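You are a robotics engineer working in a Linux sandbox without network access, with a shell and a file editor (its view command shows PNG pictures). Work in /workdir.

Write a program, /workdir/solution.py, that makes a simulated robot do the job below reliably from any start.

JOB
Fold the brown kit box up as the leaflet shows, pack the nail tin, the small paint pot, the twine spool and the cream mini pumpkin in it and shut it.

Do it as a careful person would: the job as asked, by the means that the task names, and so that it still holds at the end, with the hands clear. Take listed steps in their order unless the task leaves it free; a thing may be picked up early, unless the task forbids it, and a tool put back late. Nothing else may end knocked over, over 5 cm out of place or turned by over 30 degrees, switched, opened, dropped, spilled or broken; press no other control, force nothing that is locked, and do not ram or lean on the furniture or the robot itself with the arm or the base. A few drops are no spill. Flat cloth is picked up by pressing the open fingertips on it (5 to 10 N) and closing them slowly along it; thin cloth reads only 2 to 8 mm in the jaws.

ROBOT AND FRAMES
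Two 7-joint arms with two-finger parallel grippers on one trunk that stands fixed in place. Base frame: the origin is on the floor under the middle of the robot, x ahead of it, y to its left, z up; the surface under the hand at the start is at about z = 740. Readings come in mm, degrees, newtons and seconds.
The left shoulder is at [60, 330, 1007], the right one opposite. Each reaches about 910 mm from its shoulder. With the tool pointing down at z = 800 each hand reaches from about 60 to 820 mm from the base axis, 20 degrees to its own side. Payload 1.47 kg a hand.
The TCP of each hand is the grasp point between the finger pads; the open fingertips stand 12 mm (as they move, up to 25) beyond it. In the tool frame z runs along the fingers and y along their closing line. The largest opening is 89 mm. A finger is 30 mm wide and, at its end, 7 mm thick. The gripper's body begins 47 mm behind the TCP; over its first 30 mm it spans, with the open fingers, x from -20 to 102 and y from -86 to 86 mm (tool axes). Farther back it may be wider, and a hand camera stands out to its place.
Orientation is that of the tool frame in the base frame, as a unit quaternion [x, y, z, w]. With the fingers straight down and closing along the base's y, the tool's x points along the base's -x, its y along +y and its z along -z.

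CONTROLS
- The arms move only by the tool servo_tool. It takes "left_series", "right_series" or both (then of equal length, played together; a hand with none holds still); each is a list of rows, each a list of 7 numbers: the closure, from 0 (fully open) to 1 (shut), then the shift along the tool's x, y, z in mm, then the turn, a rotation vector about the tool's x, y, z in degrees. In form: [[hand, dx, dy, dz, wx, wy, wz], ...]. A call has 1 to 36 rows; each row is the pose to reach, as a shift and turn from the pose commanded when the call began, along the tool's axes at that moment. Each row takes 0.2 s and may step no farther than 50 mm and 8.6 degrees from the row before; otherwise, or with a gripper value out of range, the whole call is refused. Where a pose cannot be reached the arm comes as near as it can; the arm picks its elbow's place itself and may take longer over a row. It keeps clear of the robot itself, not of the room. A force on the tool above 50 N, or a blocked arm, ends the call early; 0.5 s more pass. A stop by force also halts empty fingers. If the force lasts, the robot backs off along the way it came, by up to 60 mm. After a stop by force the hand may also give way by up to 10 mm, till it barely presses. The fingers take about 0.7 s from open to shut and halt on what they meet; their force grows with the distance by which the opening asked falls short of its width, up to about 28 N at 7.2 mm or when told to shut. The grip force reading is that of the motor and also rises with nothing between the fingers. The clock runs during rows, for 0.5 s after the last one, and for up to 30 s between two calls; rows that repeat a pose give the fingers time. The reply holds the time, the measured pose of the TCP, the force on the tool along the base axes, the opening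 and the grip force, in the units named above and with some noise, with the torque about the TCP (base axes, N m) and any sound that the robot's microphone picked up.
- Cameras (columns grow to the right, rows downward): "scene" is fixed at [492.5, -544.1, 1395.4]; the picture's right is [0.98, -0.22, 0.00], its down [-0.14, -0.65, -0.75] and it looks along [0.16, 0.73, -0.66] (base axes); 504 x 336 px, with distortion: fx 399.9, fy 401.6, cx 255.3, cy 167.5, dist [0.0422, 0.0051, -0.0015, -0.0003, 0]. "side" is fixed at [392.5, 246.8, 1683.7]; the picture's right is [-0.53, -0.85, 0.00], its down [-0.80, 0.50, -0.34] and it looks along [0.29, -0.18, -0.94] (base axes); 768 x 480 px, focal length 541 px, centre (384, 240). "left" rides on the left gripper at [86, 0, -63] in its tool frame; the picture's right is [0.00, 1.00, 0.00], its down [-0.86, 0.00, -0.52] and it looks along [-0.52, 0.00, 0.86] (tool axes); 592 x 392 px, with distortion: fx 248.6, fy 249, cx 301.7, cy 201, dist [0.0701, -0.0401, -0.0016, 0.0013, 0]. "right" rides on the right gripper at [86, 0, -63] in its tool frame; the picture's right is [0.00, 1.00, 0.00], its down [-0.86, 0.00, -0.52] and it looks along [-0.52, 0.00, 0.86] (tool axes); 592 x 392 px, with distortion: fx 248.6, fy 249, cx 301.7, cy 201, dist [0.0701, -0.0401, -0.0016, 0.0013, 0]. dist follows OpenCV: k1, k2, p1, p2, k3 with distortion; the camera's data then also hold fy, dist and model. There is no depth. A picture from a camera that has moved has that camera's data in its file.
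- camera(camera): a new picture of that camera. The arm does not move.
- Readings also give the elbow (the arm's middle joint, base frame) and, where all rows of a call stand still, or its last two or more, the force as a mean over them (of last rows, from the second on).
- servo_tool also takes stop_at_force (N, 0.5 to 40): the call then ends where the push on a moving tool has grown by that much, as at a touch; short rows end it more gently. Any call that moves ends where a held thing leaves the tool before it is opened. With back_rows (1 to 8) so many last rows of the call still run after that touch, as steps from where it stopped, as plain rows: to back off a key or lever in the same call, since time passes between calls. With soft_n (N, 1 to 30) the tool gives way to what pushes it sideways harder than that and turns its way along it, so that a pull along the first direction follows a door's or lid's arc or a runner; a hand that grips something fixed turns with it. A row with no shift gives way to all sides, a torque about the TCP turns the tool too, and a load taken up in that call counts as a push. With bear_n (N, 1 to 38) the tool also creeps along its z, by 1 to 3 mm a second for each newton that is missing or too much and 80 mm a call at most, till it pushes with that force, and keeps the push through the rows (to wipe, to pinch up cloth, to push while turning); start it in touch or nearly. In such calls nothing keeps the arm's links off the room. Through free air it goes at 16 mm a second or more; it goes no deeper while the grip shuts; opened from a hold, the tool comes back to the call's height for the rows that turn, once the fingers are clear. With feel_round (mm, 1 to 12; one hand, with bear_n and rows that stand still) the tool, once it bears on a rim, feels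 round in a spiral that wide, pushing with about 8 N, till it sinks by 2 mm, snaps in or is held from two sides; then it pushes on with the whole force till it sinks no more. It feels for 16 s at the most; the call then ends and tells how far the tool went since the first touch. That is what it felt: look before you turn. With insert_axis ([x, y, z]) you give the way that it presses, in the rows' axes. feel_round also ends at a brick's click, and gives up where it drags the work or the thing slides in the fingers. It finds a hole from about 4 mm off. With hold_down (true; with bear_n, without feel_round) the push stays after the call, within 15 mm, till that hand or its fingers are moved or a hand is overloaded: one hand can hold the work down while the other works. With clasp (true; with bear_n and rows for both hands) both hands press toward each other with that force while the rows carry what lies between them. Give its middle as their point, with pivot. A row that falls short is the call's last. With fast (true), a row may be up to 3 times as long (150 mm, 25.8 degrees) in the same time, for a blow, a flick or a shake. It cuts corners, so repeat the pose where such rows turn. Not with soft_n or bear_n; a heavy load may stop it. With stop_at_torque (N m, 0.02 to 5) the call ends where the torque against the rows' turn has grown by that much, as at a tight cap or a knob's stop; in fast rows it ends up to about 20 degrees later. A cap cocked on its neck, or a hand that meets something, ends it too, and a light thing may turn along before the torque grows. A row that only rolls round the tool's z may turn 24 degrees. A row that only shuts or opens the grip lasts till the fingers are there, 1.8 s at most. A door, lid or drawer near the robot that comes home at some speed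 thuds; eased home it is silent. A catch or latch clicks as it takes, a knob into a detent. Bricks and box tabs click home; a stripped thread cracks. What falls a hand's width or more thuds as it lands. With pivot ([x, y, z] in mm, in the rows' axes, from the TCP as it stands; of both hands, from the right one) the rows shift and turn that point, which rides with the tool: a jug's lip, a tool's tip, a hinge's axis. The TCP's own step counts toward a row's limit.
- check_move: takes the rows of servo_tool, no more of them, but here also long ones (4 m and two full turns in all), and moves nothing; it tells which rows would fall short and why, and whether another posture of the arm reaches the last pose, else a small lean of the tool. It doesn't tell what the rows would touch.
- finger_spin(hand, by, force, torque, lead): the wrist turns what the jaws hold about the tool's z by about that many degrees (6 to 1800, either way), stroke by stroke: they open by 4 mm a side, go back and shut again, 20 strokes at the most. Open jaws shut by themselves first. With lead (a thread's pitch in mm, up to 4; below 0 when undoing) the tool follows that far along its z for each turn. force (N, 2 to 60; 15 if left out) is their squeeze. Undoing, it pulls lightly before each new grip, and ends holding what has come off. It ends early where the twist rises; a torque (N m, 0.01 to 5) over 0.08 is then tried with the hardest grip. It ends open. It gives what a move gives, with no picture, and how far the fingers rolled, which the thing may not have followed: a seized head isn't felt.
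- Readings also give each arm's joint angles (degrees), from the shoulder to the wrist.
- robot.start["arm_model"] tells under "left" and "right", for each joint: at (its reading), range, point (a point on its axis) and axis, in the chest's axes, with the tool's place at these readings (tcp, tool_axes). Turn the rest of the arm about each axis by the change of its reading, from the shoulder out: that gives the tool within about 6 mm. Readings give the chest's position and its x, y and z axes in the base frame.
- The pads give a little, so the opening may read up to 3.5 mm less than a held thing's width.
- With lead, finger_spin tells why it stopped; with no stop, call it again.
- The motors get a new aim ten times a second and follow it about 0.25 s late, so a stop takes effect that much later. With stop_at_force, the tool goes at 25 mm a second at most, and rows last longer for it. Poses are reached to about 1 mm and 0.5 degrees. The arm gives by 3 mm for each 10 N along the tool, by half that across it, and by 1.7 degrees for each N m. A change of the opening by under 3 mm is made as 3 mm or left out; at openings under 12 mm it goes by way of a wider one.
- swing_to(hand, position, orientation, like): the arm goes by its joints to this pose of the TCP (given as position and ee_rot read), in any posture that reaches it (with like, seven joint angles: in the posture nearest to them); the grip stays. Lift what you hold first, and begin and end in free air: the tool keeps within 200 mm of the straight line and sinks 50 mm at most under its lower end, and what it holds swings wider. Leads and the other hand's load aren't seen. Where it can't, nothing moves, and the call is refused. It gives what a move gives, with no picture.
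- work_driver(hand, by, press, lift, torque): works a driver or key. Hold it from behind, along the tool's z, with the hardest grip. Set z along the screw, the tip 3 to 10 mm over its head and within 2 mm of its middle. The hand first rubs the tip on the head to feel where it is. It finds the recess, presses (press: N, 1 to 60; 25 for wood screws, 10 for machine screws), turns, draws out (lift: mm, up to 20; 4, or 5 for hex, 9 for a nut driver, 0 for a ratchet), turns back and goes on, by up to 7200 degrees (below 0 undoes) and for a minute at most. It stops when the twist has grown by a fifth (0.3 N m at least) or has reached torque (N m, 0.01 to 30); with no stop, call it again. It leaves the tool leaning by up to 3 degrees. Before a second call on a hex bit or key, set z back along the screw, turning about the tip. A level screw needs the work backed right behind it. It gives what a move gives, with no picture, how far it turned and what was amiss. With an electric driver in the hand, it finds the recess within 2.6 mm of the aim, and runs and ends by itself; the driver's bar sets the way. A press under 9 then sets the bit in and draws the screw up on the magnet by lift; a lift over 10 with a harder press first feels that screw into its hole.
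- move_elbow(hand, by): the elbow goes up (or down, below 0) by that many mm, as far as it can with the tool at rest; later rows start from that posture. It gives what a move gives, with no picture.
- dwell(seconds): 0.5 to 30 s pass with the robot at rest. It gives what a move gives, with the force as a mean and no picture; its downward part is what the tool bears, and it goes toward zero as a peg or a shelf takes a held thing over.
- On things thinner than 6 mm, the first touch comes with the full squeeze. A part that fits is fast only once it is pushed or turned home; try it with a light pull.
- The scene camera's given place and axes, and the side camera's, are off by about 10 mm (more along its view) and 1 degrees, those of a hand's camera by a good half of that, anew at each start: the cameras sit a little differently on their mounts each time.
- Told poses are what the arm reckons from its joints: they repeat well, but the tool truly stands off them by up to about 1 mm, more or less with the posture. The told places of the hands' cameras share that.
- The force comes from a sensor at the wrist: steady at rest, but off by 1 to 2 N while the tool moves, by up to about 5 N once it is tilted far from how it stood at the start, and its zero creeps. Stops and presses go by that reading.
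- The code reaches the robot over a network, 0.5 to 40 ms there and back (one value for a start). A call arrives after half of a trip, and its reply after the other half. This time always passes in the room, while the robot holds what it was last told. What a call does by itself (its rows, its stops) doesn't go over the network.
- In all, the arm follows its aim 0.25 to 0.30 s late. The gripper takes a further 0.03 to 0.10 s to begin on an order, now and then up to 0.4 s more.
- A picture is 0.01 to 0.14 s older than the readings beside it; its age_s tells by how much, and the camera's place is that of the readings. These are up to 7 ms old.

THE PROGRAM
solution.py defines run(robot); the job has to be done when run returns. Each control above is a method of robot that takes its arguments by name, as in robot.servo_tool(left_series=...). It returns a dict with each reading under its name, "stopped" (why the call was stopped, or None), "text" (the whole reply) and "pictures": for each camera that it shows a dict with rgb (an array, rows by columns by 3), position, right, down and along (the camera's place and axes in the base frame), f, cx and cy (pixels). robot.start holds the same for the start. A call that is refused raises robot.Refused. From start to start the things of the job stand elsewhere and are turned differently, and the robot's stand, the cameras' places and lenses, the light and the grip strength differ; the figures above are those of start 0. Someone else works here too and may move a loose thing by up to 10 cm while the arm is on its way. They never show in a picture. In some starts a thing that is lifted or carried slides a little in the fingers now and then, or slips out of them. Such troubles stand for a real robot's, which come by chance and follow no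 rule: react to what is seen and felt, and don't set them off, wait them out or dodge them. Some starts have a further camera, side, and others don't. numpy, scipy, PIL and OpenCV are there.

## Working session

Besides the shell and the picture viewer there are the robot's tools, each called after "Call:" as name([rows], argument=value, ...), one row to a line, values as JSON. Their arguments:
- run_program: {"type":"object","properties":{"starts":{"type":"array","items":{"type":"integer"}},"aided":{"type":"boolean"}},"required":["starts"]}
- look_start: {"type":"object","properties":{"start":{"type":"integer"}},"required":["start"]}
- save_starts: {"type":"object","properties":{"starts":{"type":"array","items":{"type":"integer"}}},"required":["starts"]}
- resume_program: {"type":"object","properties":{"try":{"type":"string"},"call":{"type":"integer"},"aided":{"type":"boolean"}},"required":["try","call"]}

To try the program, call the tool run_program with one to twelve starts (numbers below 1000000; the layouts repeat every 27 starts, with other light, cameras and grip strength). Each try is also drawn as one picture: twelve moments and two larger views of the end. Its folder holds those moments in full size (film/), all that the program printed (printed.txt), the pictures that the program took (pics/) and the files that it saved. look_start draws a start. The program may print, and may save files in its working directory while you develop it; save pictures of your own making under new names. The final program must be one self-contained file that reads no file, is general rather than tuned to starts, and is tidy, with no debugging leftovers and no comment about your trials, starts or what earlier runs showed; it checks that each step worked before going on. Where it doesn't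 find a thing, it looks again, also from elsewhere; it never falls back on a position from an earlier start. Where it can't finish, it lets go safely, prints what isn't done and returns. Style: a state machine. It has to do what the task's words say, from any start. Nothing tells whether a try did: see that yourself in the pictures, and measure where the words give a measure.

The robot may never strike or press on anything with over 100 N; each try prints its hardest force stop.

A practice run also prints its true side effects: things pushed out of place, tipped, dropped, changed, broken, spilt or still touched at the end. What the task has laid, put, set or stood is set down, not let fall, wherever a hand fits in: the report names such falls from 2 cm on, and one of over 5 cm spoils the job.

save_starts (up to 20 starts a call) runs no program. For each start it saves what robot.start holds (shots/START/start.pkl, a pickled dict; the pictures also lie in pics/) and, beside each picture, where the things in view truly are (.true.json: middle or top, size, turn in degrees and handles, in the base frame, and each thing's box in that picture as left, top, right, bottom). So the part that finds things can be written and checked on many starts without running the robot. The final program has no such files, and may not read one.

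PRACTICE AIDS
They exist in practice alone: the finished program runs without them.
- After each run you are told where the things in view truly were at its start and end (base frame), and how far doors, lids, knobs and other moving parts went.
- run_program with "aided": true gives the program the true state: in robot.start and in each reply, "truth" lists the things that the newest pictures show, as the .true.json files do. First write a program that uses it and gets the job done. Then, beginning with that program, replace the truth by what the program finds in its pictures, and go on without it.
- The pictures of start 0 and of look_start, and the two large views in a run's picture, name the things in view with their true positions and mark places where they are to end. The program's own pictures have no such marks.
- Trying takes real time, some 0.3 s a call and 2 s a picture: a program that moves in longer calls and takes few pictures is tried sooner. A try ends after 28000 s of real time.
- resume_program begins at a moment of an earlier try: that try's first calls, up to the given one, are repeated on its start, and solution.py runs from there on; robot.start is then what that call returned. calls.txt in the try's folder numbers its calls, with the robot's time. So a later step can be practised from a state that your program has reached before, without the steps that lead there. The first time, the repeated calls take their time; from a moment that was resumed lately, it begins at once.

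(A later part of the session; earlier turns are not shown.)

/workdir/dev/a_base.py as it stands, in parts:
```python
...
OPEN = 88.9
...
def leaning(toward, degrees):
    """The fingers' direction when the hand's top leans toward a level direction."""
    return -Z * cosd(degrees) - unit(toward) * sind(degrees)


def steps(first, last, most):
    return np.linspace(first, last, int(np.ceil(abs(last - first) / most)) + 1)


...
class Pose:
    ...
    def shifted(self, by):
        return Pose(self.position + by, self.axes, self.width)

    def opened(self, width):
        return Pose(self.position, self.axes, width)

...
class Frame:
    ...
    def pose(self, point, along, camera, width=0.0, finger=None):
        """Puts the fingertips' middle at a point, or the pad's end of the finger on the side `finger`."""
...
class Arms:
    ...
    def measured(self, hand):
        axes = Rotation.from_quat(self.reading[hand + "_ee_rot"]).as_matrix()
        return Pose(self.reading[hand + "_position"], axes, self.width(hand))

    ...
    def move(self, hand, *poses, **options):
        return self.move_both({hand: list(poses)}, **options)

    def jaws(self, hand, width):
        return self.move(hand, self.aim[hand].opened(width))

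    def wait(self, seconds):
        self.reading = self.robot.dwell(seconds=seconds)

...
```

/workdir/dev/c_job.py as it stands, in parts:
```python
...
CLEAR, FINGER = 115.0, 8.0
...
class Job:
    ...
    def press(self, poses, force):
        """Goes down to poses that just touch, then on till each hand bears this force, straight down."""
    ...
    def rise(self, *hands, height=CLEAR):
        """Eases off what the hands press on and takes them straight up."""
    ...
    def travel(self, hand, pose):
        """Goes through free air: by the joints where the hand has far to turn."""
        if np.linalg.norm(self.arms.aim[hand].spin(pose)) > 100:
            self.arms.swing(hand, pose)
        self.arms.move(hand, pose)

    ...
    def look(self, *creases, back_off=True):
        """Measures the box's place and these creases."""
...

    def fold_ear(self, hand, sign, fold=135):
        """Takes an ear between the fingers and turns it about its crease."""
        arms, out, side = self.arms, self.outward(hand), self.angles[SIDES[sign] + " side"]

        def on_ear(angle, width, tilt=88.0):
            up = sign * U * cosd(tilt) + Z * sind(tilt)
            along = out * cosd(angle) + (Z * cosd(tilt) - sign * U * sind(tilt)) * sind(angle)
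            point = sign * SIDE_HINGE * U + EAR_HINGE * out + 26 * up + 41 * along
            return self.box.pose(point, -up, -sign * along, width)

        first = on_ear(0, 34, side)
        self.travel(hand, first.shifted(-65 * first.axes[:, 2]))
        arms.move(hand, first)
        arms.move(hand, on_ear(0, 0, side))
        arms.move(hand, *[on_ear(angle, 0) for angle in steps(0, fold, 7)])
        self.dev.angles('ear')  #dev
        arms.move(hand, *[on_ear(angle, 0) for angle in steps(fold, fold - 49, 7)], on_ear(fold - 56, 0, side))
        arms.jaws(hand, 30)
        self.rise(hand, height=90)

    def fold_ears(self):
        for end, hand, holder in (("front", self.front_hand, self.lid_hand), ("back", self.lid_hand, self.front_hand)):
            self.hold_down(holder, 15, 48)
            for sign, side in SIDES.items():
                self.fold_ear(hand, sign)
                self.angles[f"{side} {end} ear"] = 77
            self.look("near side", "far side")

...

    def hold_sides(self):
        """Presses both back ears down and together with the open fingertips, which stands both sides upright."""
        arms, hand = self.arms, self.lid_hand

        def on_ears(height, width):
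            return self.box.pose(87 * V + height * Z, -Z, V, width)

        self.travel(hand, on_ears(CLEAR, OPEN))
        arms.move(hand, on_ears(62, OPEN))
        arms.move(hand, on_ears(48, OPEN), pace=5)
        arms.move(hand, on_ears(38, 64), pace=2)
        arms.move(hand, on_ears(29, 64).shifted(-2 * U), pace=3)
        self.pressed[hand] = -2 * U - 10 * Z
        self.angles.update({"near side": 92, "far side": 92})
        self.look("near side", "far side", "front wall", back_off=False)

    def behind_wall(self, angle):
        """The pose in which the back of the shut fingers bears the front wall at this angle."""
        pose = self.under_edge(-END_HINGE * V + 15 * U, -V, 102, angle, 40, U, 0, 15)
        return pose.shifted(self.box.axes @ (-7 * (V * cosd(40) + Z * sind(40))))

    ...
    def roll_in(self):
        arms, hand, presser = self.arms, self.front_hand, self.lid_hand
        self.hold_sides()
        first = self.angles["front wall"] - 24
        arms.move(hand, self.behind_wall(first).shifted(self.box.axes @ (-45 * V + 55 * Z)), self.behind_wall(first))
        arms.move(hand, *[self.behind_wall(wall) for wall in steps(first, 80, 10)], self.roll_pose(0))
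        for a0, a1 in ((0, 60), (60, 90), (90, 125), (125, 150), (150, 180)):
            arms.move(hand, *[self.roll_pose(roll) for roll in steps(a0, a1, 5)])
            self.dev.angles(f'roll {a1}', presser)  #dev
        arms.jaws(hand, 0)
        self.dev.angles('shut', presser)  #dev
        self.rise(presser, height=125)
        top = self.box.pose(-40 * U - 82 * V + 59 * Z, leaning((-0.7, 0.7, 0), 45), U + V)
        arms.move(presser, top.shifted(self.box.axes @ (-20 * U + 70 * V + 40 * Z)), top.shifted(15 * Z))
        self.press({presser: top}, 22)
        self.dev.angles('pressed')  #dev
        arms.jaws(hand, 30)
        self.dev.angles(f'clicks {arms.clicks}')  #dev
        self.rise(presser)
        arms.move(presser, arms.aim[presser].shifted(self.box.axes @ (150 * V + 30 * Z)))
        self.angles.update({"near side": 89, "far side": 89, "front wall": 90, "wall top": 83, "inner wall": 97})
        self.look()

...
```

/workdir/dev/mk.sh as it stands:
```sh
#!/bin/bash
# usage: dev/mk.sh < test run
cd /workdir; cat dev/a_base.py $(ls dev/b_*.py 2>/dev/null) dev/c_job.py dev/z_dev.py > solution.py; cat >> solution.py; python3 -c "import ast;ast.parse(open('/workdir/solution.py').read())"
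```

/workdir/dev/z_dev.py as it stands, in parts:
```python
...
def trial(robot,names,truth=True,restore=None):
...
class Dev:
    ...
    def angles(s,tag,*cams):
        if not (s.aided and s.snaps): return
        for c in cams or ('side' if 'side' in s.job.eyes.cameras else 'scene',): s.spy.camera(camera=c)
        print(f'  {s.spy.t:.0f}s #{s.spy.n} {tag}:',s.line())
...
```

View /workdir/pics/a.png

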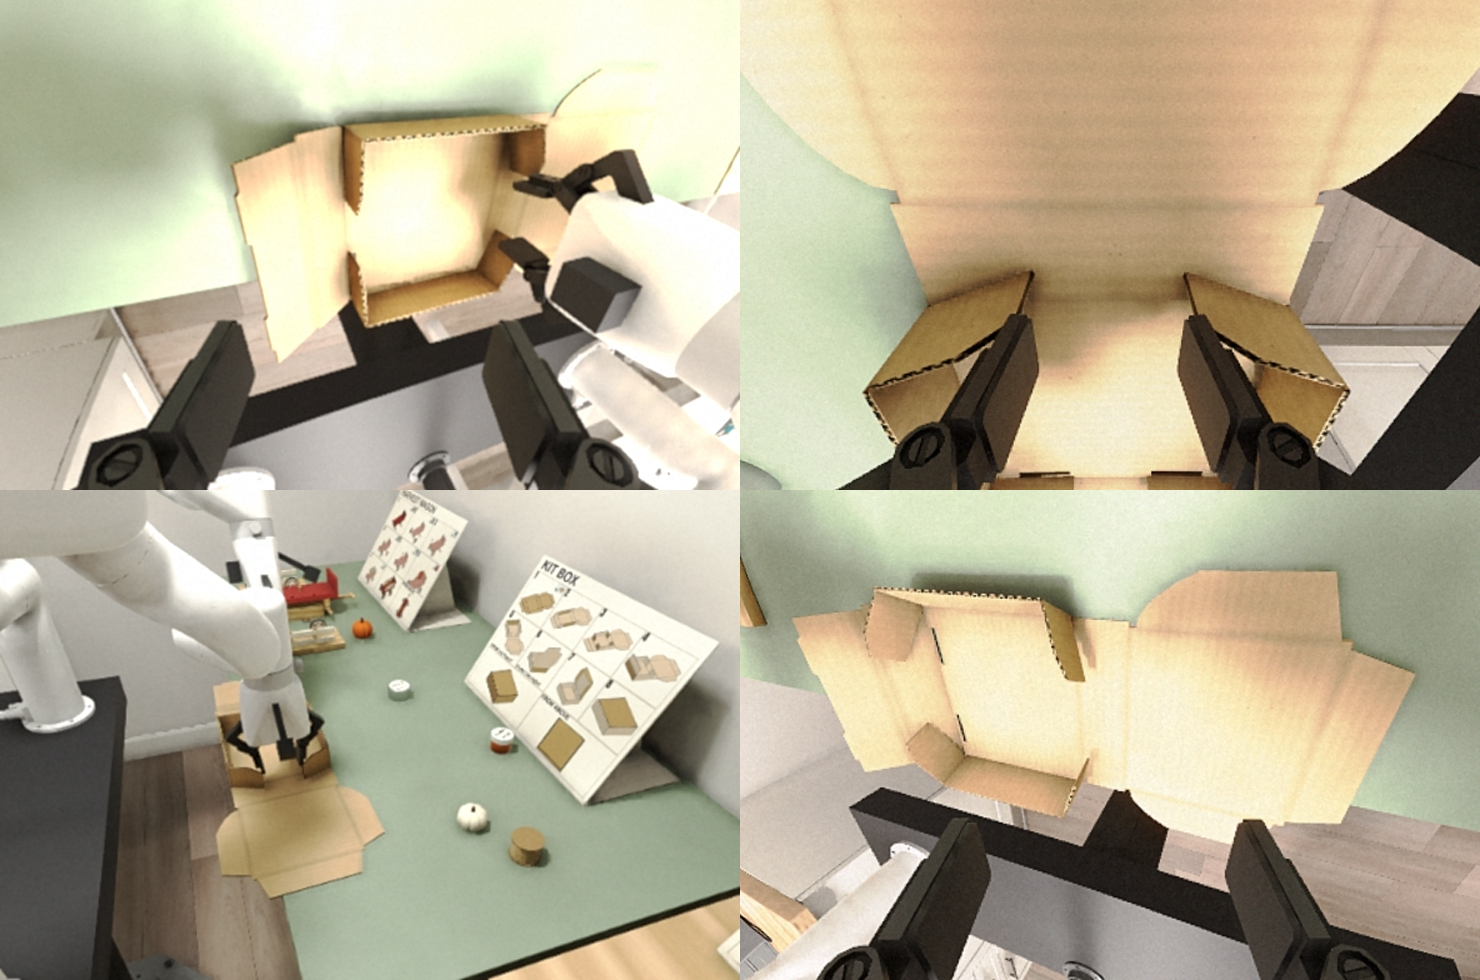

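```bash
cd /workdir; for r in 027 033 034 035 036 037; do echo "== $r"; cut -c1-230 runs/${r}_start15/printed.txt | head -24; done
```

```text
== 027
219.3 x |l tip[ -43.1 -170.1  106.3] F[-0.8 -0.3  0.4] w40.0 |r tip[ 1.6 83.1 35.3] F[ 0.4 -0.1  8.5] w64.3
222.8 wall |l tip[  -0.8 -115.5   73.1] F[-0.7 -1.6  0.4] w66.6
    [443, 62, 743] -180.0 1 back=1 beL=82 beR=80 inner=4 top=5 sL=92 sR=92 front=82 feR=89 feL=89
225.2 roll 50 |l tip[ -0.4 -77.   65. ] F[ 0.  -2.6  2.9] w67.2
    [443, 62, 741] -180.0 0 beL=82 beR=80 inner=13 top=24 sL=92 sR=92 front=90 feR=90 feL=90
227.2 roll 90 |l tip[ -0.5 -58.6  32.7] F[-1.4 -2.2  4.3] w67.2
    [443, 62, 741] -180.0 0 beL=82 beR=80 inner=22 top=68 sL=92 sR=92 front=90 feR=90 feL=90
229.0 roll 125 |l tip[ -0.7 -62.2  22.6] F[-0.4  0.4  4.7] w45.4
    [443, 62, 741] -180.0 0 beL=82 beR=80 inner=52 top=71 sL=92 sR=92 front=90 feR=90 feL=90
231.1 roll 150 |l tip[ -0.7 -67.4  15.8] F[-1.  -1.   4.1] w28.2
    [443, 62, 741] -180.0 0 beL=82 beR=80 inner=79 top=72 sL=92 sR=92 front=90 feR=90 feL=90
232.9 roll 180 |l tip[ -0.9 -74.7  12.9] F[-1.2  2.6  6.2] w13.1
    [443, 62, 741] -180.0 0 beL=82 beR=80 inner=104 top=70 sL=92 sR=92 front=89 feR=90 feL=90
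233.9 shut |l tip[ -1.  -76.3  12.5] F[-3.2  0.3  7.3] w9.3
    [443, 62, 741] -180.0 0 beL=82 beR=80 inner=111 top=69 sL=92 sR=92 front=90 feR=90 feL=90
== 033
43.4 x |l tip[-65.7 -44.5 114.9] F[ 0.   0.3 -0.4] w88.9 |r tip[ 17.7  32.3 115.7] F[ 0.6 -1.6 -0.2] w0.0
    [489, 64, 742] 178.0 0 sR=77
   in [490, 65, 741] 178.0 0 sR=135 feR=-1 beR=-1
   rest after 0 x1 [490, 65, 741] 178.0 0 sR=78 feR=-1 beR=-1
   in [490, 65, 741] 178.0 0 sR=135 feR=-1 beR=-1
   rest after 0 x4 [490, 65, 741] 178.0 0 sR=79 feR=-1 beR=-1
   in [490, 65, 741] 178.0 0 sR=135 feR=-2 beR=-2
103.0 held |l tip[-22.3 -45.3  44.7] F[-3.3  0.6  4.3] w88.9
   rest after 30 x1 [491, 65, 741] 178.0 0 sR=80 feR=-1 beR=-1
   later [491, 65, 741] 178.0 0 sR=80 feR=-1 beR=-1
   in [491, 65, 741] 178.0 0 sR=134 feR=-1 beR=-1
158.4 held |l tip[-22.6 -45.1  45.2] F[-2.6  0.6  3. ] w88.9
   rest after 30 x1 [491, 65, 741] 178.0 0 sR=80 feR=-1 beR=-1
== 034
207.2 x |l tip[ -44.5 -167.2  106.6] F[-0.5 -0.   0.1] w40.0 |r tip[-0.6 42.6  3.2] F[-0.2  0.1 26.1] w0.0
    [443, 68, 741] -179.0 0 beL=77 beR=76 inner=1 sR=74 sL=74 top=1 feR=77 front=46
   q right [ -56.   66.   76.  138.   55.   21. -143.]
214.9 above |r tip[-0.  67.2 73.6] F[ 1.6 -2.5 -0.3] w88.9
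216.1 touch |r tip[ 0.1 66.8 61.7] F[ 0.6 -1.5  5.3] w88.9
    [440, 65, 741] -179.0 0 beL=77 beR=76 inner=1 sR=74 sL=78 top=1 feR=77 front=45
217.6 in |r tip[-0.1 66.4 53.9] F[ 0.  -2.1  5.7] w70.7
    [440, 65, 741] -179.0 0 beL=76 beR=75 inner=1 sR=84 sL=90 top=1 feR=80 front=43
218.6 press |r tip[ 0.8 66.6 51.7] F[-0.1 -0.2  9.6] w70.7
    [440, 65, 741] -179.0 0 beL=74 beR=75 inner=1 sR=86 sL=92 top=1 feR=82 front=43
219.6 press |r tip[ 1.5 66.  50.9] F[ 0.7  0.1 15.1] w71.0
    [440, 65, 741] -179.0 0 beL=74 beR=76 inner=1 sR=87 sL=92 top=1 feR=84 front=43
220.6 press |r tip[ 2.2 65.9 50.4] F[ 2.   0.1 21.4] w71.0
    [440, 65, 741] -179.0 0 beL=74 beR=76 inner=1 sR=88 sL=92 top=1 feR=85 front=43
== 035
220.6 x |l tip[ -41.2 -170.1  106.4] F[-0.6 -0.1  0.1] w40.0 |r tip[ 5.1 62.9 50.5] F[ 2.   0.1 21.4] w71.0
224.9 wall |l tip[  -0.5 -115.8   73.2] F[-1.4 -1.3 -0.1] w66.6
    [440, 65, 745] -179.0 3 back=3 beL=75 beR=77 inner=3 top=4 sL=92 sR=89 front=84 feR=89 feL=89
228.9 roll 80 |l tip[  0.4 -59.8  42.3] F[-0.9 -2.5  3.8] w67.8 |r tip[ 5.4 61.5 49.9] F[ 2.8 -2.3 19.1] w71.7
    [440, 65, 741] -179.0 0 beL=74 beR=77 inner=13 top=62 sL=92 sR=89 front=90 feR=90 feL=90
231.8 !! stopped in row 8 (left hand): the held thing left the tool; the commanded pose is now the measured one stopped in row 8 (left hand): the held thing left the tool; the commanded pose is now the measured one |l tip[  0.1 -7
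231.8 roll 112 |l tip[  0.1 -72.2  37.5] F[-1.4 -0.5  3.3] w32.0 |r tip[ 4.3 61.1 51.6] F[ 0.2 -1.8  3.8] w71.0
    [440, 65, 741] -179.0 0 beL=76 beR=77 inner=33 top=73 sL=91 sR=88 front=88 feR=90 feL=90
233.2 roll 125 |l tip[  0.1 -72.5  33.2] F[-1.2 -0.9  6.2] w31.7 |r tip[ 3.8 60.4 51.7] F[-0.6 -2.2  3.7] w71.0
    [440, 65, 741] -179.0 0 beL=78 beR=76 inner=33 top=84 sL=90 sR=89 front=89 feR=90 feL=90
235.4 roll 145 |l tip[  1.  -70.6  26. ] F[-2.4 -2.3  6.5] w28.2 |r tip[ 3.4 60.4 51.5] F[-0.8 -2.3  3.3] w71.0
    [441, 65, 741] -179.0 0 beL=78 beR=76 inner=39 top=98 sL=91 sR=90 front=90 feR=90 feL=90
237.5 roll 165 |l tip[  1.5 -72.6  19.1] F[-2.3 -1.4 11.5] w22.1 |r tip[ 3.5 60.4 51.5] F[-0.5 -2.1  3.4] w71.0
    [441, 65, 741] -179.0 0 beL=79 beR=75 inner=58 top=98 sL=91 sR=90 front=90 feR=90 feL=90
238.9 roll 180 |l tip[  1.9 -72.7  18.9] F[-6.3  2.2 21.9] w22.1 |r tip[ 3.4 60.6 51.5] F[-0.6 -2.3  3.2] w70.7
    [442, 65, 741] -179.0 0 beL=79 beR=75 inner=59 top=98 sL=91 sR=90 front=90 feR=90 feL=90
239.7 shut |l tip[  1.9 -72.8  18.9] F[-6.5  1.7 22.4] w22.1
    [442, 65, 741] -179.0 0 beL=79 beR=75 inner=59 top=98 sL=91 sR=90 front=90 feR=90 feL=90
241.6 open |l tip[  1.9 -72.9  20.3] F[-0.1  1.8  1.8] w30.1 |r tip[ 3.8 60.3 51.6] F[-0.2 -2.5  3.7] w70.7
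    [442, 65, 741] -179.0 0 beL=79 beR=75 inner=53 top=96 sL=91 sR=90 front=88 feR=90 feL=90
== 036
241.6 x |l tip[ -0.1 -73.1  20.4] F[-0.1  1.8  1.8] w30.1 |r tip[ 1.7 60.  51.7] F[-0.2 -2.5  3.7] w70.7
243.2 bear |l tip[ -0.3 -73.6  20.2] F[0.7 1.  1.6] w30.1 |r tip[ 3.  58.8 50.5] F[ 0.2 -0.1 19.9] w70.7
ght_still pressing with: 20
right_ft_torque: [-0.13, -0.11, 0.18]
right_gripper_width: 70.7
right_gripper_force: 0.1
right_joint angles: [-51.8, 76.0, 66.4, 132.4, 49.3, 20.9, -151.1]
right_elbow: [277.0, -528.1, 1056.8]
right joints allow a turn about the tool's z of: [340.0, -100.0]
chest position: [-0.5, -0.2, 1007.2]
chest axes: [[1.0, 0.0, 0.0003], [0.0, 1.0, 0.0001], [-0.0003, -0.0001, 1.0]]
244.7 140 |l tip[ -0.7 -74.7   0.5] F[-2.2 -6.7 11.8] w43.5 |r tip[ 3.  58.5 50.3] F[ 0.7 -0.7 19.1] w70.7
    [442, 66, 741] -179.0 0 top=97 inner=59 front=89 feR=90 feL=90 beL=79 beR=76 sR=92 sL=92
246.3 155 |l tip[ -0.5 -73.    3.3] F[-3.8  1.4 15. ] w30.1 |r tip[ 3.  58.4 50.4] F[ 0.9 -1.5 18.9] w70.7
    [442, 66, 741] -179.0 0 top=97 inner=62 front=89 feR=90 feL=90 beL=79 beR=76 sR=92 sL=92
247.9 168 |l tip[ -0.5 -72.8   6. ] F[0.8 7.7 5. ] w25.9 |r tip[ 2.8 58.2 50.3] F[ 0.8 -2.5 18.8] w71.0
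    [442, 67, 741] -179.0 0 top=96 inner=63 front=89 feR=90 feL=90 beL=79 beR=76 sR=92 sL=92
249.3 180 |l tip[ -0.2 -78.3   8.9] F[2.3 7.5 3.5] w25.3 |r tip[ 2.4 58.1 49.4] F[ 0.  -2.4 19.7] w71.7
    [442, 72, 743] -179.0 1 top=94 inner=67 front=89 back=1 feR=90 feL=90 beL=73 beR=69 sR=92 sL=92
250.1 shut |l tip[ -0.3 -78.6   9. ] F[2.  6.8 4.2] w25.0 |r tip[ 2.5 58.1 49.3] F[ 0.1 -2.5 19.4] w71.7
    [442, 72, 743] -179.0 1 top=93 inner=68 front=89 back=1 feR=90 feL=90 beL=73 beR=69 sR=92 sL=92
252.3 14 |l tip[ -0.7 -80.6   9.6] F[-0.8 -3.5  2.3] w20.5 |r tip[ 2.7 58.4 49.2] F[ 0.2 -1.7 19.4] w71.7
    [442, 72, 743] -179.0 1 top=82 inner=85 front=89 back=1 feR=90 feL=90 beL=72 beR=69 sR=92 sL=92
253.3 open |l tip[ -0.6 -78.6  10. ] F[-1.5  1.8  0.5] w30.1 |r tip[ 2.7 58.6 49.1] F[ 0.1 -1.3 19.3] w71.7
== 037
240.6 above |l tip[ -0.4 -81.8  12.4] F[ 2.6 -2.8  5.9] w9.3 |r tip[-46.8 -80.   63.7] F[-1.5 -0.7  0.7] w0.0
    [446, 65, 741] -179.0 0 inner=111 front=90 top=69 feL=90 beL=77 beR=76 sR=92 sL=92
   q right [130.  58. -67. 123.  18.  18. 156.]
242.2 bear 12 |l tip[ -0.5 -81.6  12.4] F[ 3.4 -2.6  5.3] w9.3 |r tip[-47.1 -80.2  57.3] F[-4.1  0.8 11.6] w0.0
    [446, 64, 742] -179.0 0 inner=111 front=90 top=69 feL=90 beL=77 beR=76 sR=92 sL=92
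[]
243.8 bear 25 |l tip[ -0.2 -81.8  12.4] F[ 4.2 -2.8  4.6] w9.3 |r tip[-46.9 -80.4  57.2] F[-7.6  4.3 24.7] w0.0
    [446, 64, 742] -180.0 0 inner=110 front=90 top=70 feL=90 beL=77 beR=76 sR=92 sL=92
[]
245.7 13 |l tip[ -0.3 -81.7  12.3] F[ 0.9 -0.3 -0.2] w12.5 |r tip[-46.3 -80.9  57.2] F[-6.2  2.9 24. ] w0.0
    [447, 65, 742] -180.0 0 inner=109 front=90 top=70 feL=90 beL=77 beR=76 sR=92 sL=92
[]
246.7 shut |l tip[ -0.2 -82.2  12.4] F[ 1.4 -1.8  0.3] w9.3 |r tip[-46.  -80.8  57.2] F[-6.   2.7 24. ] w0.0
    [447, 65, 742] -180.0 0 inner=110 front=90 top=70 feL=90 beL=77 beR=76 sR=92 sL=92
247.7 !! None heard: click, click |l tip[ -0.1 -82.   12.5] F[ 2.2 -0.8 -1.1] w30.1
247.7 30 |l tip[ -0.1 -82.   12.5] F[ 2.2 -0.8 -1.1] w30.1 |r tip[-45.9 -81.3  56.1] F[-7.   3.6 24.6] w0.0
    [447, 65, 742] -180.0 0 inner=96 front=89 top=84 back=-1 feL=90 beL=77 beR=76 sR=89 sL=90
248.4 up |l tip[  0.4 -81.7  12.9] F[1.7 0.2 1.8] w30.4 |r tip[-46.2 -77.7  71.4] F[-1.  -0.5 -1.6] w0.0
    [447, 64, 742] -180.0 0 inner=96 front=89 top=84 feL=90 beL=77 beR=76 sR=89 sL=90
```

```bash
cd /workdir; python3 - <<'E'
import re
p='dev/c_job.py'; s=open(p).read()
a=s.index("    def hold_sides(self):"); b=s.index("    def behind_wall(self, angle):")
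s=s[:a]+'''    def hold_sides(self):
        """Lays the open fingers across both back ears and presses them down, which stands both sides upright."""
        arms, hand, along = self.arms, self.lid_hand, leaning(V, 80)

        def on_ears(height, width):
            return self.box.pose(84 * V + (height + 15) * Z + 22 * along, along, Z, width)

        self.travel(hand, on_ears(CLEAR, OPEN))
        arms.move(hand, on_ears(66, OPEN))
        arms.move(hand, on_ears(50, OPEN), pace=5)
        self.dev.angles('touch')  #dev
        arms.move(hand, on_ears(42, 80), pace=2)
        self.dev.angles('in')  #dev
        arms.jaws(hand, OPEN)
        self.dev.angles('open')  #dev
        arms.bear(hand, 24)
        self.angles.update({"near side": 92, "far side": 92})
        self.look("near side", "far side", "front wall", back_off=False)

'''+s[b:]
s=s.replace("def fold_ear(self, hand, sign, fold=135):","def fold_ear(self, hand, sign, fold=146):")
s=s.replace("""        self.dev.angles('ear')  #dev
        arms.move(hand, *[on_ear(angle, 0) for angle in steps(fold, fold - 49, 7)]""","""        self.dev.angles('ear')  #dev
        arms.wait(3)
        arms.move(hand, *[on_ear(angle, 0) for angle in steps(fold, fold - 49, 7)]""")
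s=s.replace('''self.angles[f"{side} {end} ear"] = 77''','''self.angles[f"{side} {end} ear"] = 83''')
s=s.replace("""        self.rise(presser, height=125)
        top = self.box.pose(-40 * U - 82 * V + 59 * Z, leaning((-0.7, 0.7, 0), 45), U + V)
        arms.move(presser, top.shifted(self.box.axes @ (-20 * U + 70 * V + 40 * Z)), top.shifted(15 * Z))
""","""        arms.ease(presser)
        self.rise(presser, height=125)
        top = self.box.pose(-40 * U - 82 * V + 59 * Z, leaning((-0.7, 0.7, 0), 45), U + V)
        self.travel(presser, top.shifted(self.box.axes @ (-20 * U + 110 * V + 65 * Z)))
        arms.move(presser, top.shifted(self.box.axes @ (-20 * U + 70 * V + 40 * Z)), top.shifted(15 * Z))
""")
open(p,'w').write(s)
p='dev/a_base.py'; s=open(p).read()
s=s.replace('''    def wait(self, seconds):''','''    def bear(self, hand, force):
        """Presses straight down with this force and keeps pressing while the other hand works."""
        down = (-Z @ self.aim[hand].axes).tolist()
        self.move(hand, *[self.aim[hand]] * 7, bear_n=force, insert_axis=down, hold_down=True)

    def ease(self, hand):
        """Ends such a press."""
        self.move(hand, self.aim[hand].shifted(12 * Z), self.aim[hand].shifted(40 * Z))
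        self.aim[hand] = self.measured(hand).opened(self.aim[hand].width)

    def wait(self, seconds):''')
open(p,'w').write(s)
E
dev/mk.sh <<'EOF'
def run(robot): trial(robot,'survey lay_out near_side far_side fold_ears front_wall roll_in back_wall lid_parts pack_all shut')
EOF
```

```text
(no output)
```

Call:
run_program(starts=[4,8,12,19], aided=true)

```text
start 4: the program ran to its end; ended at 298 s after 198 calls; force stops 1, the hardest at 74 N; side effects: kit box front is still touched; kit box inner is still touched; kit box lid is still touched; picture: runs/057_start4/film.png
truly, at the start (base frame, mm): brown kit box middle [588.0, 112.0, 741.0], turned 175.0 degrees; nail tin middle [755.0, 387.0, 753.0], turned -47.0 degrees; brown kit box inside top [588.0, 110.0, 743.0], turned 175.0 degrees; small paint pot middle [804.0, 223.0, 757.0], turned -28.0 degrees; twine spool middle [806.0, 101.0, 757.0], turned -81.0 degrees; cream mini pumpkin middle [781.0, -18.0, 758.0], turned 113.0 degrees; brown kit box right front ear middle [486.0, 228.0, 741.0], turned to -0.0 degrees (shut 90.0, open 0.0); brown kit box right lid wing middle [471.0, -89.0, 741.0], turned to 0.0 degrees (shut 90.0, open 0.0); brown kit box lid middle [571.0, -94.0, 741.0], turned to 0.0 degrees (shut 90.0, open 0.0); brown kit box right back ear middle [469.0, 16.0, 741.0], turned to 0.0 degrees (shut 90.0, open 0.0); brown kit box lid flap middle [564.0, -189.0, 741.0], turned to 0.0 degrees (shut 90.0, open 0.0); brown kit box back wall middle [579.0, 7.0, 741.0], turned to -0.0 degrees (shut 90.0, open 0.0); brown kit box right side middle [478.0, 121.0, 741.0], turned to 0.0 degrees (shut 90.0, open 0.0); brown kit box wall top middle [599.0, 245.0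, 741.0], turned to -0.0 degrees (shut 90.0, open 0.0); brown kit box inner wall middle [601.0, 272.0, 741.0], turned to 0.0 degrees (shut 90.0, open 0.0); brown kit box front wall middle [596.0, 218.0, 741.0], turned to -0.0 degrees (shut 90.0, open 0.0)
truly, at the end (base frame, mm): brown kit box middle [443.0, 66.0, 742.0], turned -178.0 degrees; nail tin middle [755.0, 387.0, 753.0], turned -47.0 degrees; brown kit box inside top [443.0, 64.0, 743.0], turned -178.0 degrees; small paint pot middle [804.0, 223.0, 757.0], turned -28.0 degrees; twine spool middle [806.0, 101.0, 757.0], turned -81.0 degrees; cream mini pumpkin middle [781.0, -18.0, 758.0], turned 113.0 degrees; brown kit box wall top middle [439.0, 144.0, 790.0], turned to 81.7 degrees (shut 90.0, open 0.0); brown kit box inner wall middle [439.0, 141.0, 767.0], turned to 98.8 degrees (shut 90.0, open 0.0); brown kit box front wall middle [439.0, 147.0, 766.0], turned to 89.7 degrees (shut 90.0, open 0.0); brown kit box lid middle [451.0, -140.0, 741.0], turned to 0.0 degrees (shut 90.0, open 0.0); brown kit box left lid wing middle [552.0, -139.0, 742.0], turned to 0.4 degrees (shut 90.0, open 0.0); brown kit box right front ear middle [382.0, 142.0, 766.0], turned to 89.6 degrees (shut 90.0, open 0.0); brown kit box back wall middle [447.0, -40.0, 742.0], turned to -0.0 degrees (shut 90.0, open 0.0); brown kit box left side middle [529.0, 69.0, 766.0], turned to 88.8 degrees (shut 90.0, open 0.0); brown kit box left back ear middle [507.0, -17.0, 766.0], turned to 74.4 degrees (shut 90.0, open 0.0); brown kit box lid flap middle [455.0, -236.0, 742.0], turned to 0.1 degrees (shut 90.0, open 0.0)
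truly, parts that move: brown kit box right front ear turns from 90 (shut) to 0 (open) degrees: -0 at the start, -1 to 145.9 on the way, 89.6 at the end; brown kit box right lid wing turns from 90 (shut) to 0 (open) degrees: 0 at the start, 0 to 0 on the way, 0 at the end; brown kit box lid turns from 90 (shut) to 0 (open) degrees: 0 at the start, 0 to 0 on the way, 0 at the end; brown kit box right back ear turns from 90 (shut) to 0 (open) degrees: 0 at the start, -1 to 146.1 on the way, 72.5 at the end; brown kit box lid flap turns from 90 (shut) to 0 (open) degrees: 0 at the start, 0 to 0.1 on the way, 0.1 at the end; brown kit box back wall turns from 90 (shut) to 0 (open) degrees: -0 at the start, -0.8 to 1.3 on the way, -0 at the end; brown kit box right side turns from 90 (shut) to 0 (open) degrees: 0 at the start, 0 to 134.7 on the way, 88.8 at the end; brown kit box wall top turns from 90 (shut) to 0 (open) degrees: -0 at the start, -0 to 81.7 on the way, 81.7 at the end
failed Trouble('stopped in row 6 (right hand): the force on the tool passed its limit at 74 N (the readings

start 8: the program ran to its end; ended at 337 s after 222 calls; force stops 1, the hardest at 75 N; side effects: kit box inner is still touched; kit box lid is still touched; picture: runs/057_start8/film.png
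truly, at the start (base frame, mm): brown kit box middle [548.0, 202.0, 741.0], turned 2.0 degrees; nail tin middle [794.0, 368.0, 753.0], turned 85.0 degrees; brown kit box inside top [548.0, 204.0, 743.0], turned 2.0 degrees; small paint pot middle [758.0, 76.0, 757.0], turned -85.0 degrees; twine spool middle [691.0, -98.0, 757.0], turned 120.0 degrees; cream mini pumpkin middle [739.0, 244.0, 758.0], turned 45.0 degrees; brown kit box left back ear middle [434.0, 303.0, 741.0], turned to 0.0 degrees (shut 90.0, open 0.0); brown kit box left lid wing middle [440.0, 408.0, 741.0], turned to 0.0 degrees (shut 90.0, open 0.0); brown kit box inner wall middle [554.0, 42.0, 741.0], turned to 0.0 degrees (shut 90.0, open 0.0); brown kit box left side middle [437.0, 198.0, 741.0], turned to 0.0 degrees (shut 90.0, open 0.0); brown kit box back wall middle [544.0, 308.0, 741.0], turned to -0.0 degrees (shut 90.0, open 0.0); brown kit box left front ear middle [441.0, 91.0, 741.0], turned to -0.0 degrees (shut 90.0, open 0.0); brown kit box wall top middle [553.0, 69.0, 741.0], turned to -0.0 degrees (shut 90.0, open 0.0); brown kit box lid middle [540.0, 408.0, 741.0], turned to 0.0 degrees (shut 90.0, open 0.0); brown kit box front wall middle [552.0, 97.0, 741.0], turned to -0.0 degrees (shut 90.0, open 0.0); brown kit box lid flap middle [537.0, 504.0, 741.0], turned to 0.0 degrees (shut 90.0, open 0.0)
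truly, at the end (base frame, mm): brown kit box middle [443.0, -15.0, 748.0], turned 0.0 degrees; nail tin middle [794.0, 368.0, 753.0], turned 85.0 degrees; brown kit box inside top [442.0, -14.0, 749.0], turned 0.0 degrees; small paint pot middle [758.0, 76.0, 757.0], turned -85.0 degrees; twine spool middle [691.0, -98.0, 757.0], turned 120.0 degrees; cream mini pumpkin middle [739.0, 244.0, 758.0], turned 45.0 degrees; brown kit box inner wall middle [438.0, -151.0, 775.0], turned to 57.5 degrees (shut 90.0, open 0.0); brown kit box wall top middle [441.0, -148.0, 750.0], turned to 32.7 degrees (shut 90.0, open 0.0); brown kit box left lid wing middle [344.0, 195.0, 734.0], turned to -1.5 degrees (shut 90.0, open 0.0); brown kit box front wall middle [442.0, -121.0, 748.0], turned to 0.0 degrees (shut 90.0, open 0.0); brown kit box right front ear middle [510.0, -106.0, 790.0], turned to 66.5 degrees (shut 90.0, open 0.0); brown kit box lid middle [444.0, 191.0, 748.0], turned to 0.2 degrees (shut 90.0, open 0.0); brown kit box lid flap middle [444.0, 287.0, 749.0], turned to 1.2 degrees (shut 90.0, open 0.0); brown kit box left front ear middle [376.0, -97.0, 768.0], turned to 83.3 degrees (shut 90.0, open 0.0); brown kit box right side middle [536.0, -16.0, 783.0], turned to 64.4 degrees (shut 90.0, open 0.0); brown kit box left back ear middle [373.0, 73.0, 767.0], turned to 68.1 degrees (shut 90.0, open 0.0)
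truly, parts that move: brown kit box left back ear turns from 90 (shut) to 0 (open) degrees: 0 at the start, -4.1 to 146.8 on the way, 68.1 at the end; brown kit box left lid wing turns from 90 (shut) to 0 (open) degrees: 0 at the start, -1.5 to 0 on the way, -1.5 at the end; brown kit box inner wall turns from 90 (shut) to 0 (open) degrees: 0 at the start, 0 to 110.8 on the way, 57.5 at the end; brown kit box left side turns from 90 (shut) to 0 (open) degrees: 0 at the start, 0 to 136.5 on the way, 78.6 at the end; brown kit box back wall turns from 90 (shut) to 0 (open) degrees: -0 at the start, -1 to 2.7 on the way, -0 at the end; brown kit box left front ear turns from 90 (shut) to 0 (open) degrees: -0 at the start, -4.2 to 146.6 on the way, 83.3 at the end; brown kit box wall top turns from 90 (shut) to 0 (open) degrees: -0 at the start, -0 to 73 on the way, 32.7 at the end; brown kit box lid turns from 90 (shut) to 0 (open) degrees: 0 at the start, -0.5 to 0.2 on the way, 0.2 at the end
failed Trouble('stopped in row 10 (left hand): the force on the tool passed its limit at 75 N (the readings

start 12: the program ran to its end; ended at 292 s after 200 calls; force stops 1, the hardest at 62 N; side effects: kit box front is still touched; kit box inner is still touched; kit box lid is still touched; picture: runs/057_start12/film.png
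truly, at the start (base frame, mm): brown kit box middle [594.0, -2.0, 741.0], turned 21.0 degrees; nail tin middle [836.0, 32.0, 753.0], turned -34.0 degrees; brown kit box inside top [594.0, 0.0, 743.0], turned 21.0 degrees; small paint pot middle [761.0, 181.0, 757.0], turned 152.0 degrees; twine spool middle [831.0, -187.0, 757.0], turned 125.0 degrees; cream mini pumpkin middle [738.0, -250.0, 758.0], turned -85.0 degrees; brown kit box left lid wing middle [426.0, 158.0, 741.0], turned to 0.0 degrees (shut 90.0, open 0.0); brown kit box lid middle [521.0, 191.0, 741.0], turned to -0.0 degrees (shut 90.0, open 0.0); brown kit box left back ear middle [453.0, 57.0, 741.0], turned to 0.0 degrees (shut 90.0, open 0.0); brown kit box lid flap middle [486.0, 281.0, 741.0], turned to 0.0 degrees (shut 90.0, open 0.0); brown kit box back wall middle [556.0, 97.0, 741.0], turned to -0.0 degrees (shut 90.0, open 0.0); brown kit box left front ear middle [529.0, -142.0, 741.0], turned to -0.0 degrees (shut 90.0, open 0.0); brown kit box right lid wing middle [613.0, 230.0, 741.0], turned to 0.0 degrees (shut 90.0, open 0.0); brown kit box left side middle [491.0, -41.0, 741.0], turned to 0.0 degrees (shut 90.0, open 0.0); brown kit box right back ear middle [660.0, 136.0, 741.0], turned to 0.0 degrees (shut 90.0, open 0.0); brown kit box wall top middle [642.0, -126.0, 741.0], turned to -0.0 degrees (shut 90.0, open 0.0)
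truly, at the end (base frame, mm): brown kit box middle [491.0, -64.0, 742.0], turned 0.0 degrees; nail tin middle [836.0, 32.0, 753.0], turned -34.0 degrees; brown kit box inside top [491.0, -62.0, 743.0], turned 0.0 degrees; small paint pot middle [761.0, 181.0, 757.0], turned 152.0 degrees; twine spool middle [831.0, -187.0, 757.0], turned 125.0 degrees; cream mini pumpkin middle [738.0, -250.0, 758.0], turned -85.0 degrees; brown kit box wall top middle [491.0, -142.0, 790.0], turned to 81.8 degrees (shut 90.0, open 0.0); brown kit box inner wall middle [491.0, -139.0, 767.0], turned to 98.7 degrees (shut 90.0, open 0.0); brown kit box front wall middle [491.0, -146.0, 766.0], turned to 89.8 degrees (shut 90.0, open 0.0); brown kit box right front ear middle [549.0, -142.0, 766.0], turned to 89.6 degrees (shut 90.0, open 0.0); brown kit box right lid wing middle [592.0, 145.0, 742.0], turned to 0.3 degrees (shut 90.0, open 0.0); brown kit box lid middle [491.0, 142.0, 742.0], turned to 0.0 degrees (shut 90.0, open 0.0); brown kit box right side middle [578.0, -64.0, 766.0], turned to 88.9 degrees (shut 90.0, open 0.0); brown kit box right back ear middle [552.0, 22.0, 766.0], turned to 73.1 degrees (shut 90.0, open 0.0); brown kit box back wall middle [491.0, 42.0, 742.0], turned to 0.0 degrees (shut 90.0, open 0.0); brown kit box lid flap middle [491.0, 238.0, 742.0], turned to 0.1 degrees (shut 90.0, open 0.0)
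truly, parts that move: brown kit box left lid wing turns from 90 (shut) to 0 (open) degrees: 0 at the start, 0 to 0 on the way, 0 at the end; brown kit box lid turns from 90 (shut) to 0 (open) degrees: -0 at the start, -0 to -0 on the way, 0 at the end; brown kit box left back ear turns from 90 (shut) to 0 (open) degrees: 0 at the start, -0.8 to 146.3 on the way, 70.6 at the end; brown kit box lid flap turns from 90 (shut) to 0 (open) degrees: 0 at the start, 0 to 0.1 on the way, 0.1 at the end; brown kit box back wall turns from 90 (shut) to 0 (open) degrees: -0 at the start, -0.1 to 1.6 on the way, 0 at the end; brown kit box left front ear turns from 90 (shut) to 0 (open) degrees: -0 at the start, -0.8 to 146.4 on the way, 89.6 at the end; brown kit box right lid wing turns from 90 (shut) to 0 (open) degrees: 0 at the start, 0 to 0.3 on the way, 0.3 at the end; brown kit box left side turns from 90 (shut) to 0 (open) degrees: 0 at the start, 0 to 134.6 on the way, 88.9 at the end
failed Trouble('stopped in row 6 (left hand): the force on the tool passed its limit at 62 N (the readings

start 19: the program ran to its end; ended at 553 s after 345 calls; force stops 0; side effects: none; picture: runs/057_start19/film.png
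truly, at the start (base frame, mm): brown kit box middle [578.0, -30.0, 741.0], turned 148.0 degrees; nail tin middle [730.0, 176.0, 753.0], turned 16.0 degrees; brown kit box inside top [577.0, -31.0, 743.0], turned 148.0 degrees; small paint pot middle [839.0, -61.0, 757.0], turned 29.0 degrees; twine spool middle [744.0, -299.0, 757.0], turned -124.0 degrees; cream mini pumpkin middle [699.0, -219.0, 758.0], turned 144.0 degrees; brown kit box right side middle [485.0, 29.0, 741.0], turned to 0.0 degrees (shut 90.0, open 0.0); brown kit box right front ear middle [542.0, 120.0, 741.0], turned to -0.0 degrees (shut 90.0, open 0.0); brown kit box right back ear middle [428.0, -60.0, 741.0], turned to 0.0 degrees (shut 90.0, open 0.0); brown kit box front wall middle [635.0, 59.0, 741.0], turned to -0.0 degrees (shut 90.0, open 0.0); brown kit box wall top middle [649.0, 83.0, 741.0], turned to -0.0 degrees (shut 90.0, open 0.0); brown kit box lid flap middle [416.0, -285.0, 741.0], turned to 0.0 degrees (shut 90.0, open 0.0); brown kit box inner wall middle [664.0, 105.0, 741.0], turned to 0.0 degrees (shut 90.0, open 0.0); brown kit box lid middle [468.0, -204.0, 741.0], turned to 0.0 degrees (shut 90.0, open 0.0); brown kit box right lid wing middle [381.0, -153.0, 741.0], turned to 0.0 degrees (shut 90.0, open 0.0); brown kit box back wall middle [521.0, -119.0, 741.0], turned to -0.0 degrees (shut 90.0, open 0.0)
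truly, at the end (base frame, mm): brown kit box inside top [501.0, 70.0, 743.0], turned -179.0 degrees; brown kit box wall top middle [500.0, 150.0, 790.0], turned to 78.6 degrees (shut 90.0, open 0.0); brown kit box front wall middle [500.0, 154.0, 766.0], turned to 89.5 degrees (shut 90.0, open 0.0); brown kit box inner wall middle [500.0, 147.0, 767.0], turned to 100.4 degrees (shut 90.0, open 0.0); brown kit box lid flap middle [500.0, 143.0, 767.0], turned to 89.1 degrees (shut 90.0, open 0.0); brown kit box lid middle [501.0, 67.0, 788.0], turned to 91.1 degrees (shut 90.0, open 0.0); brown kit box back wall middle [502.0, -10.0, 766.0], turned to 89.9 degrees (shut 90.0, open 0.0); brown kit box left lid wing middle [584.0, 71.0, 770.0], turned to 87.7 degrees (shut 90.0, open 0.0); brown kit box left side middle [588.0, 73.0, 766.0], turned to 89.3 degrees (shut 90.0, open 0.0); brown kit box right lid wing middle [418.0, 69.0, 770.0], turned to 87.8 degrees (shut 90.0, open 0.0); brown kit box right side middle [415.0, 71.0, 766.0], turned to 89.9 degrees (shut 90.0, open 0.0); stake side middle [585.0, 450.0, 769.0], turned -90.0 degrees; wheel rack middle [585.0, 480.0, 748.0], turned -90.0 degrees; large wheel middle [527.0, 510.0, 775.0], turned 180.0 degrees; small wheel middle [637.0, 510.0, 769.0], turned 0.0 degrees; wagon pumpkin middle [745.0, 480.0, 766.0], turned -90.0 degrees
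truly, parts that move: brown kit box right side turns from 90 (shut) to 0 (open) degrees: 0 at the start, 0 to 135.8 on the way, 89.9 at the end; brown kit box right front ear turns from 90 (shut) to 0 (open) degrees: -0 at the start, -2.8 to 146.2 on the way, 89.6 at the end; brown kit box right back ear turns from 90 (shut) to 0 (open) degrees: 0 at the start, -2.8 to 164.4 on the way, 90.4 at the end; brown kit box front wall turns from 90 (shut) to 0 (open) degrees: -0 at the start, -0 to 90.5 on the way, 89.5 at the end; brown kit box wall top turns from 90 (shut) to 0 (open) degrees: -0 at the start, -0 to 80.9 on the way, 78.6 at the end; brown kit box lid flap turns from 90 (shut) to 0 (open) degrees: 0 at the start, 0 to 139.7 on the way, 89.1 at the end; brown kit box inner wall turns from 90 (shut) to 0 (open) degrees: 0 at the start, 0 to 111.1 on the way, 100.4 at the end; brown kit box lid turns from 90 (shut) to 0 (open) degrees: 0 at the start, -1.4 to 91.1 on the way, 91.1 at the end
```

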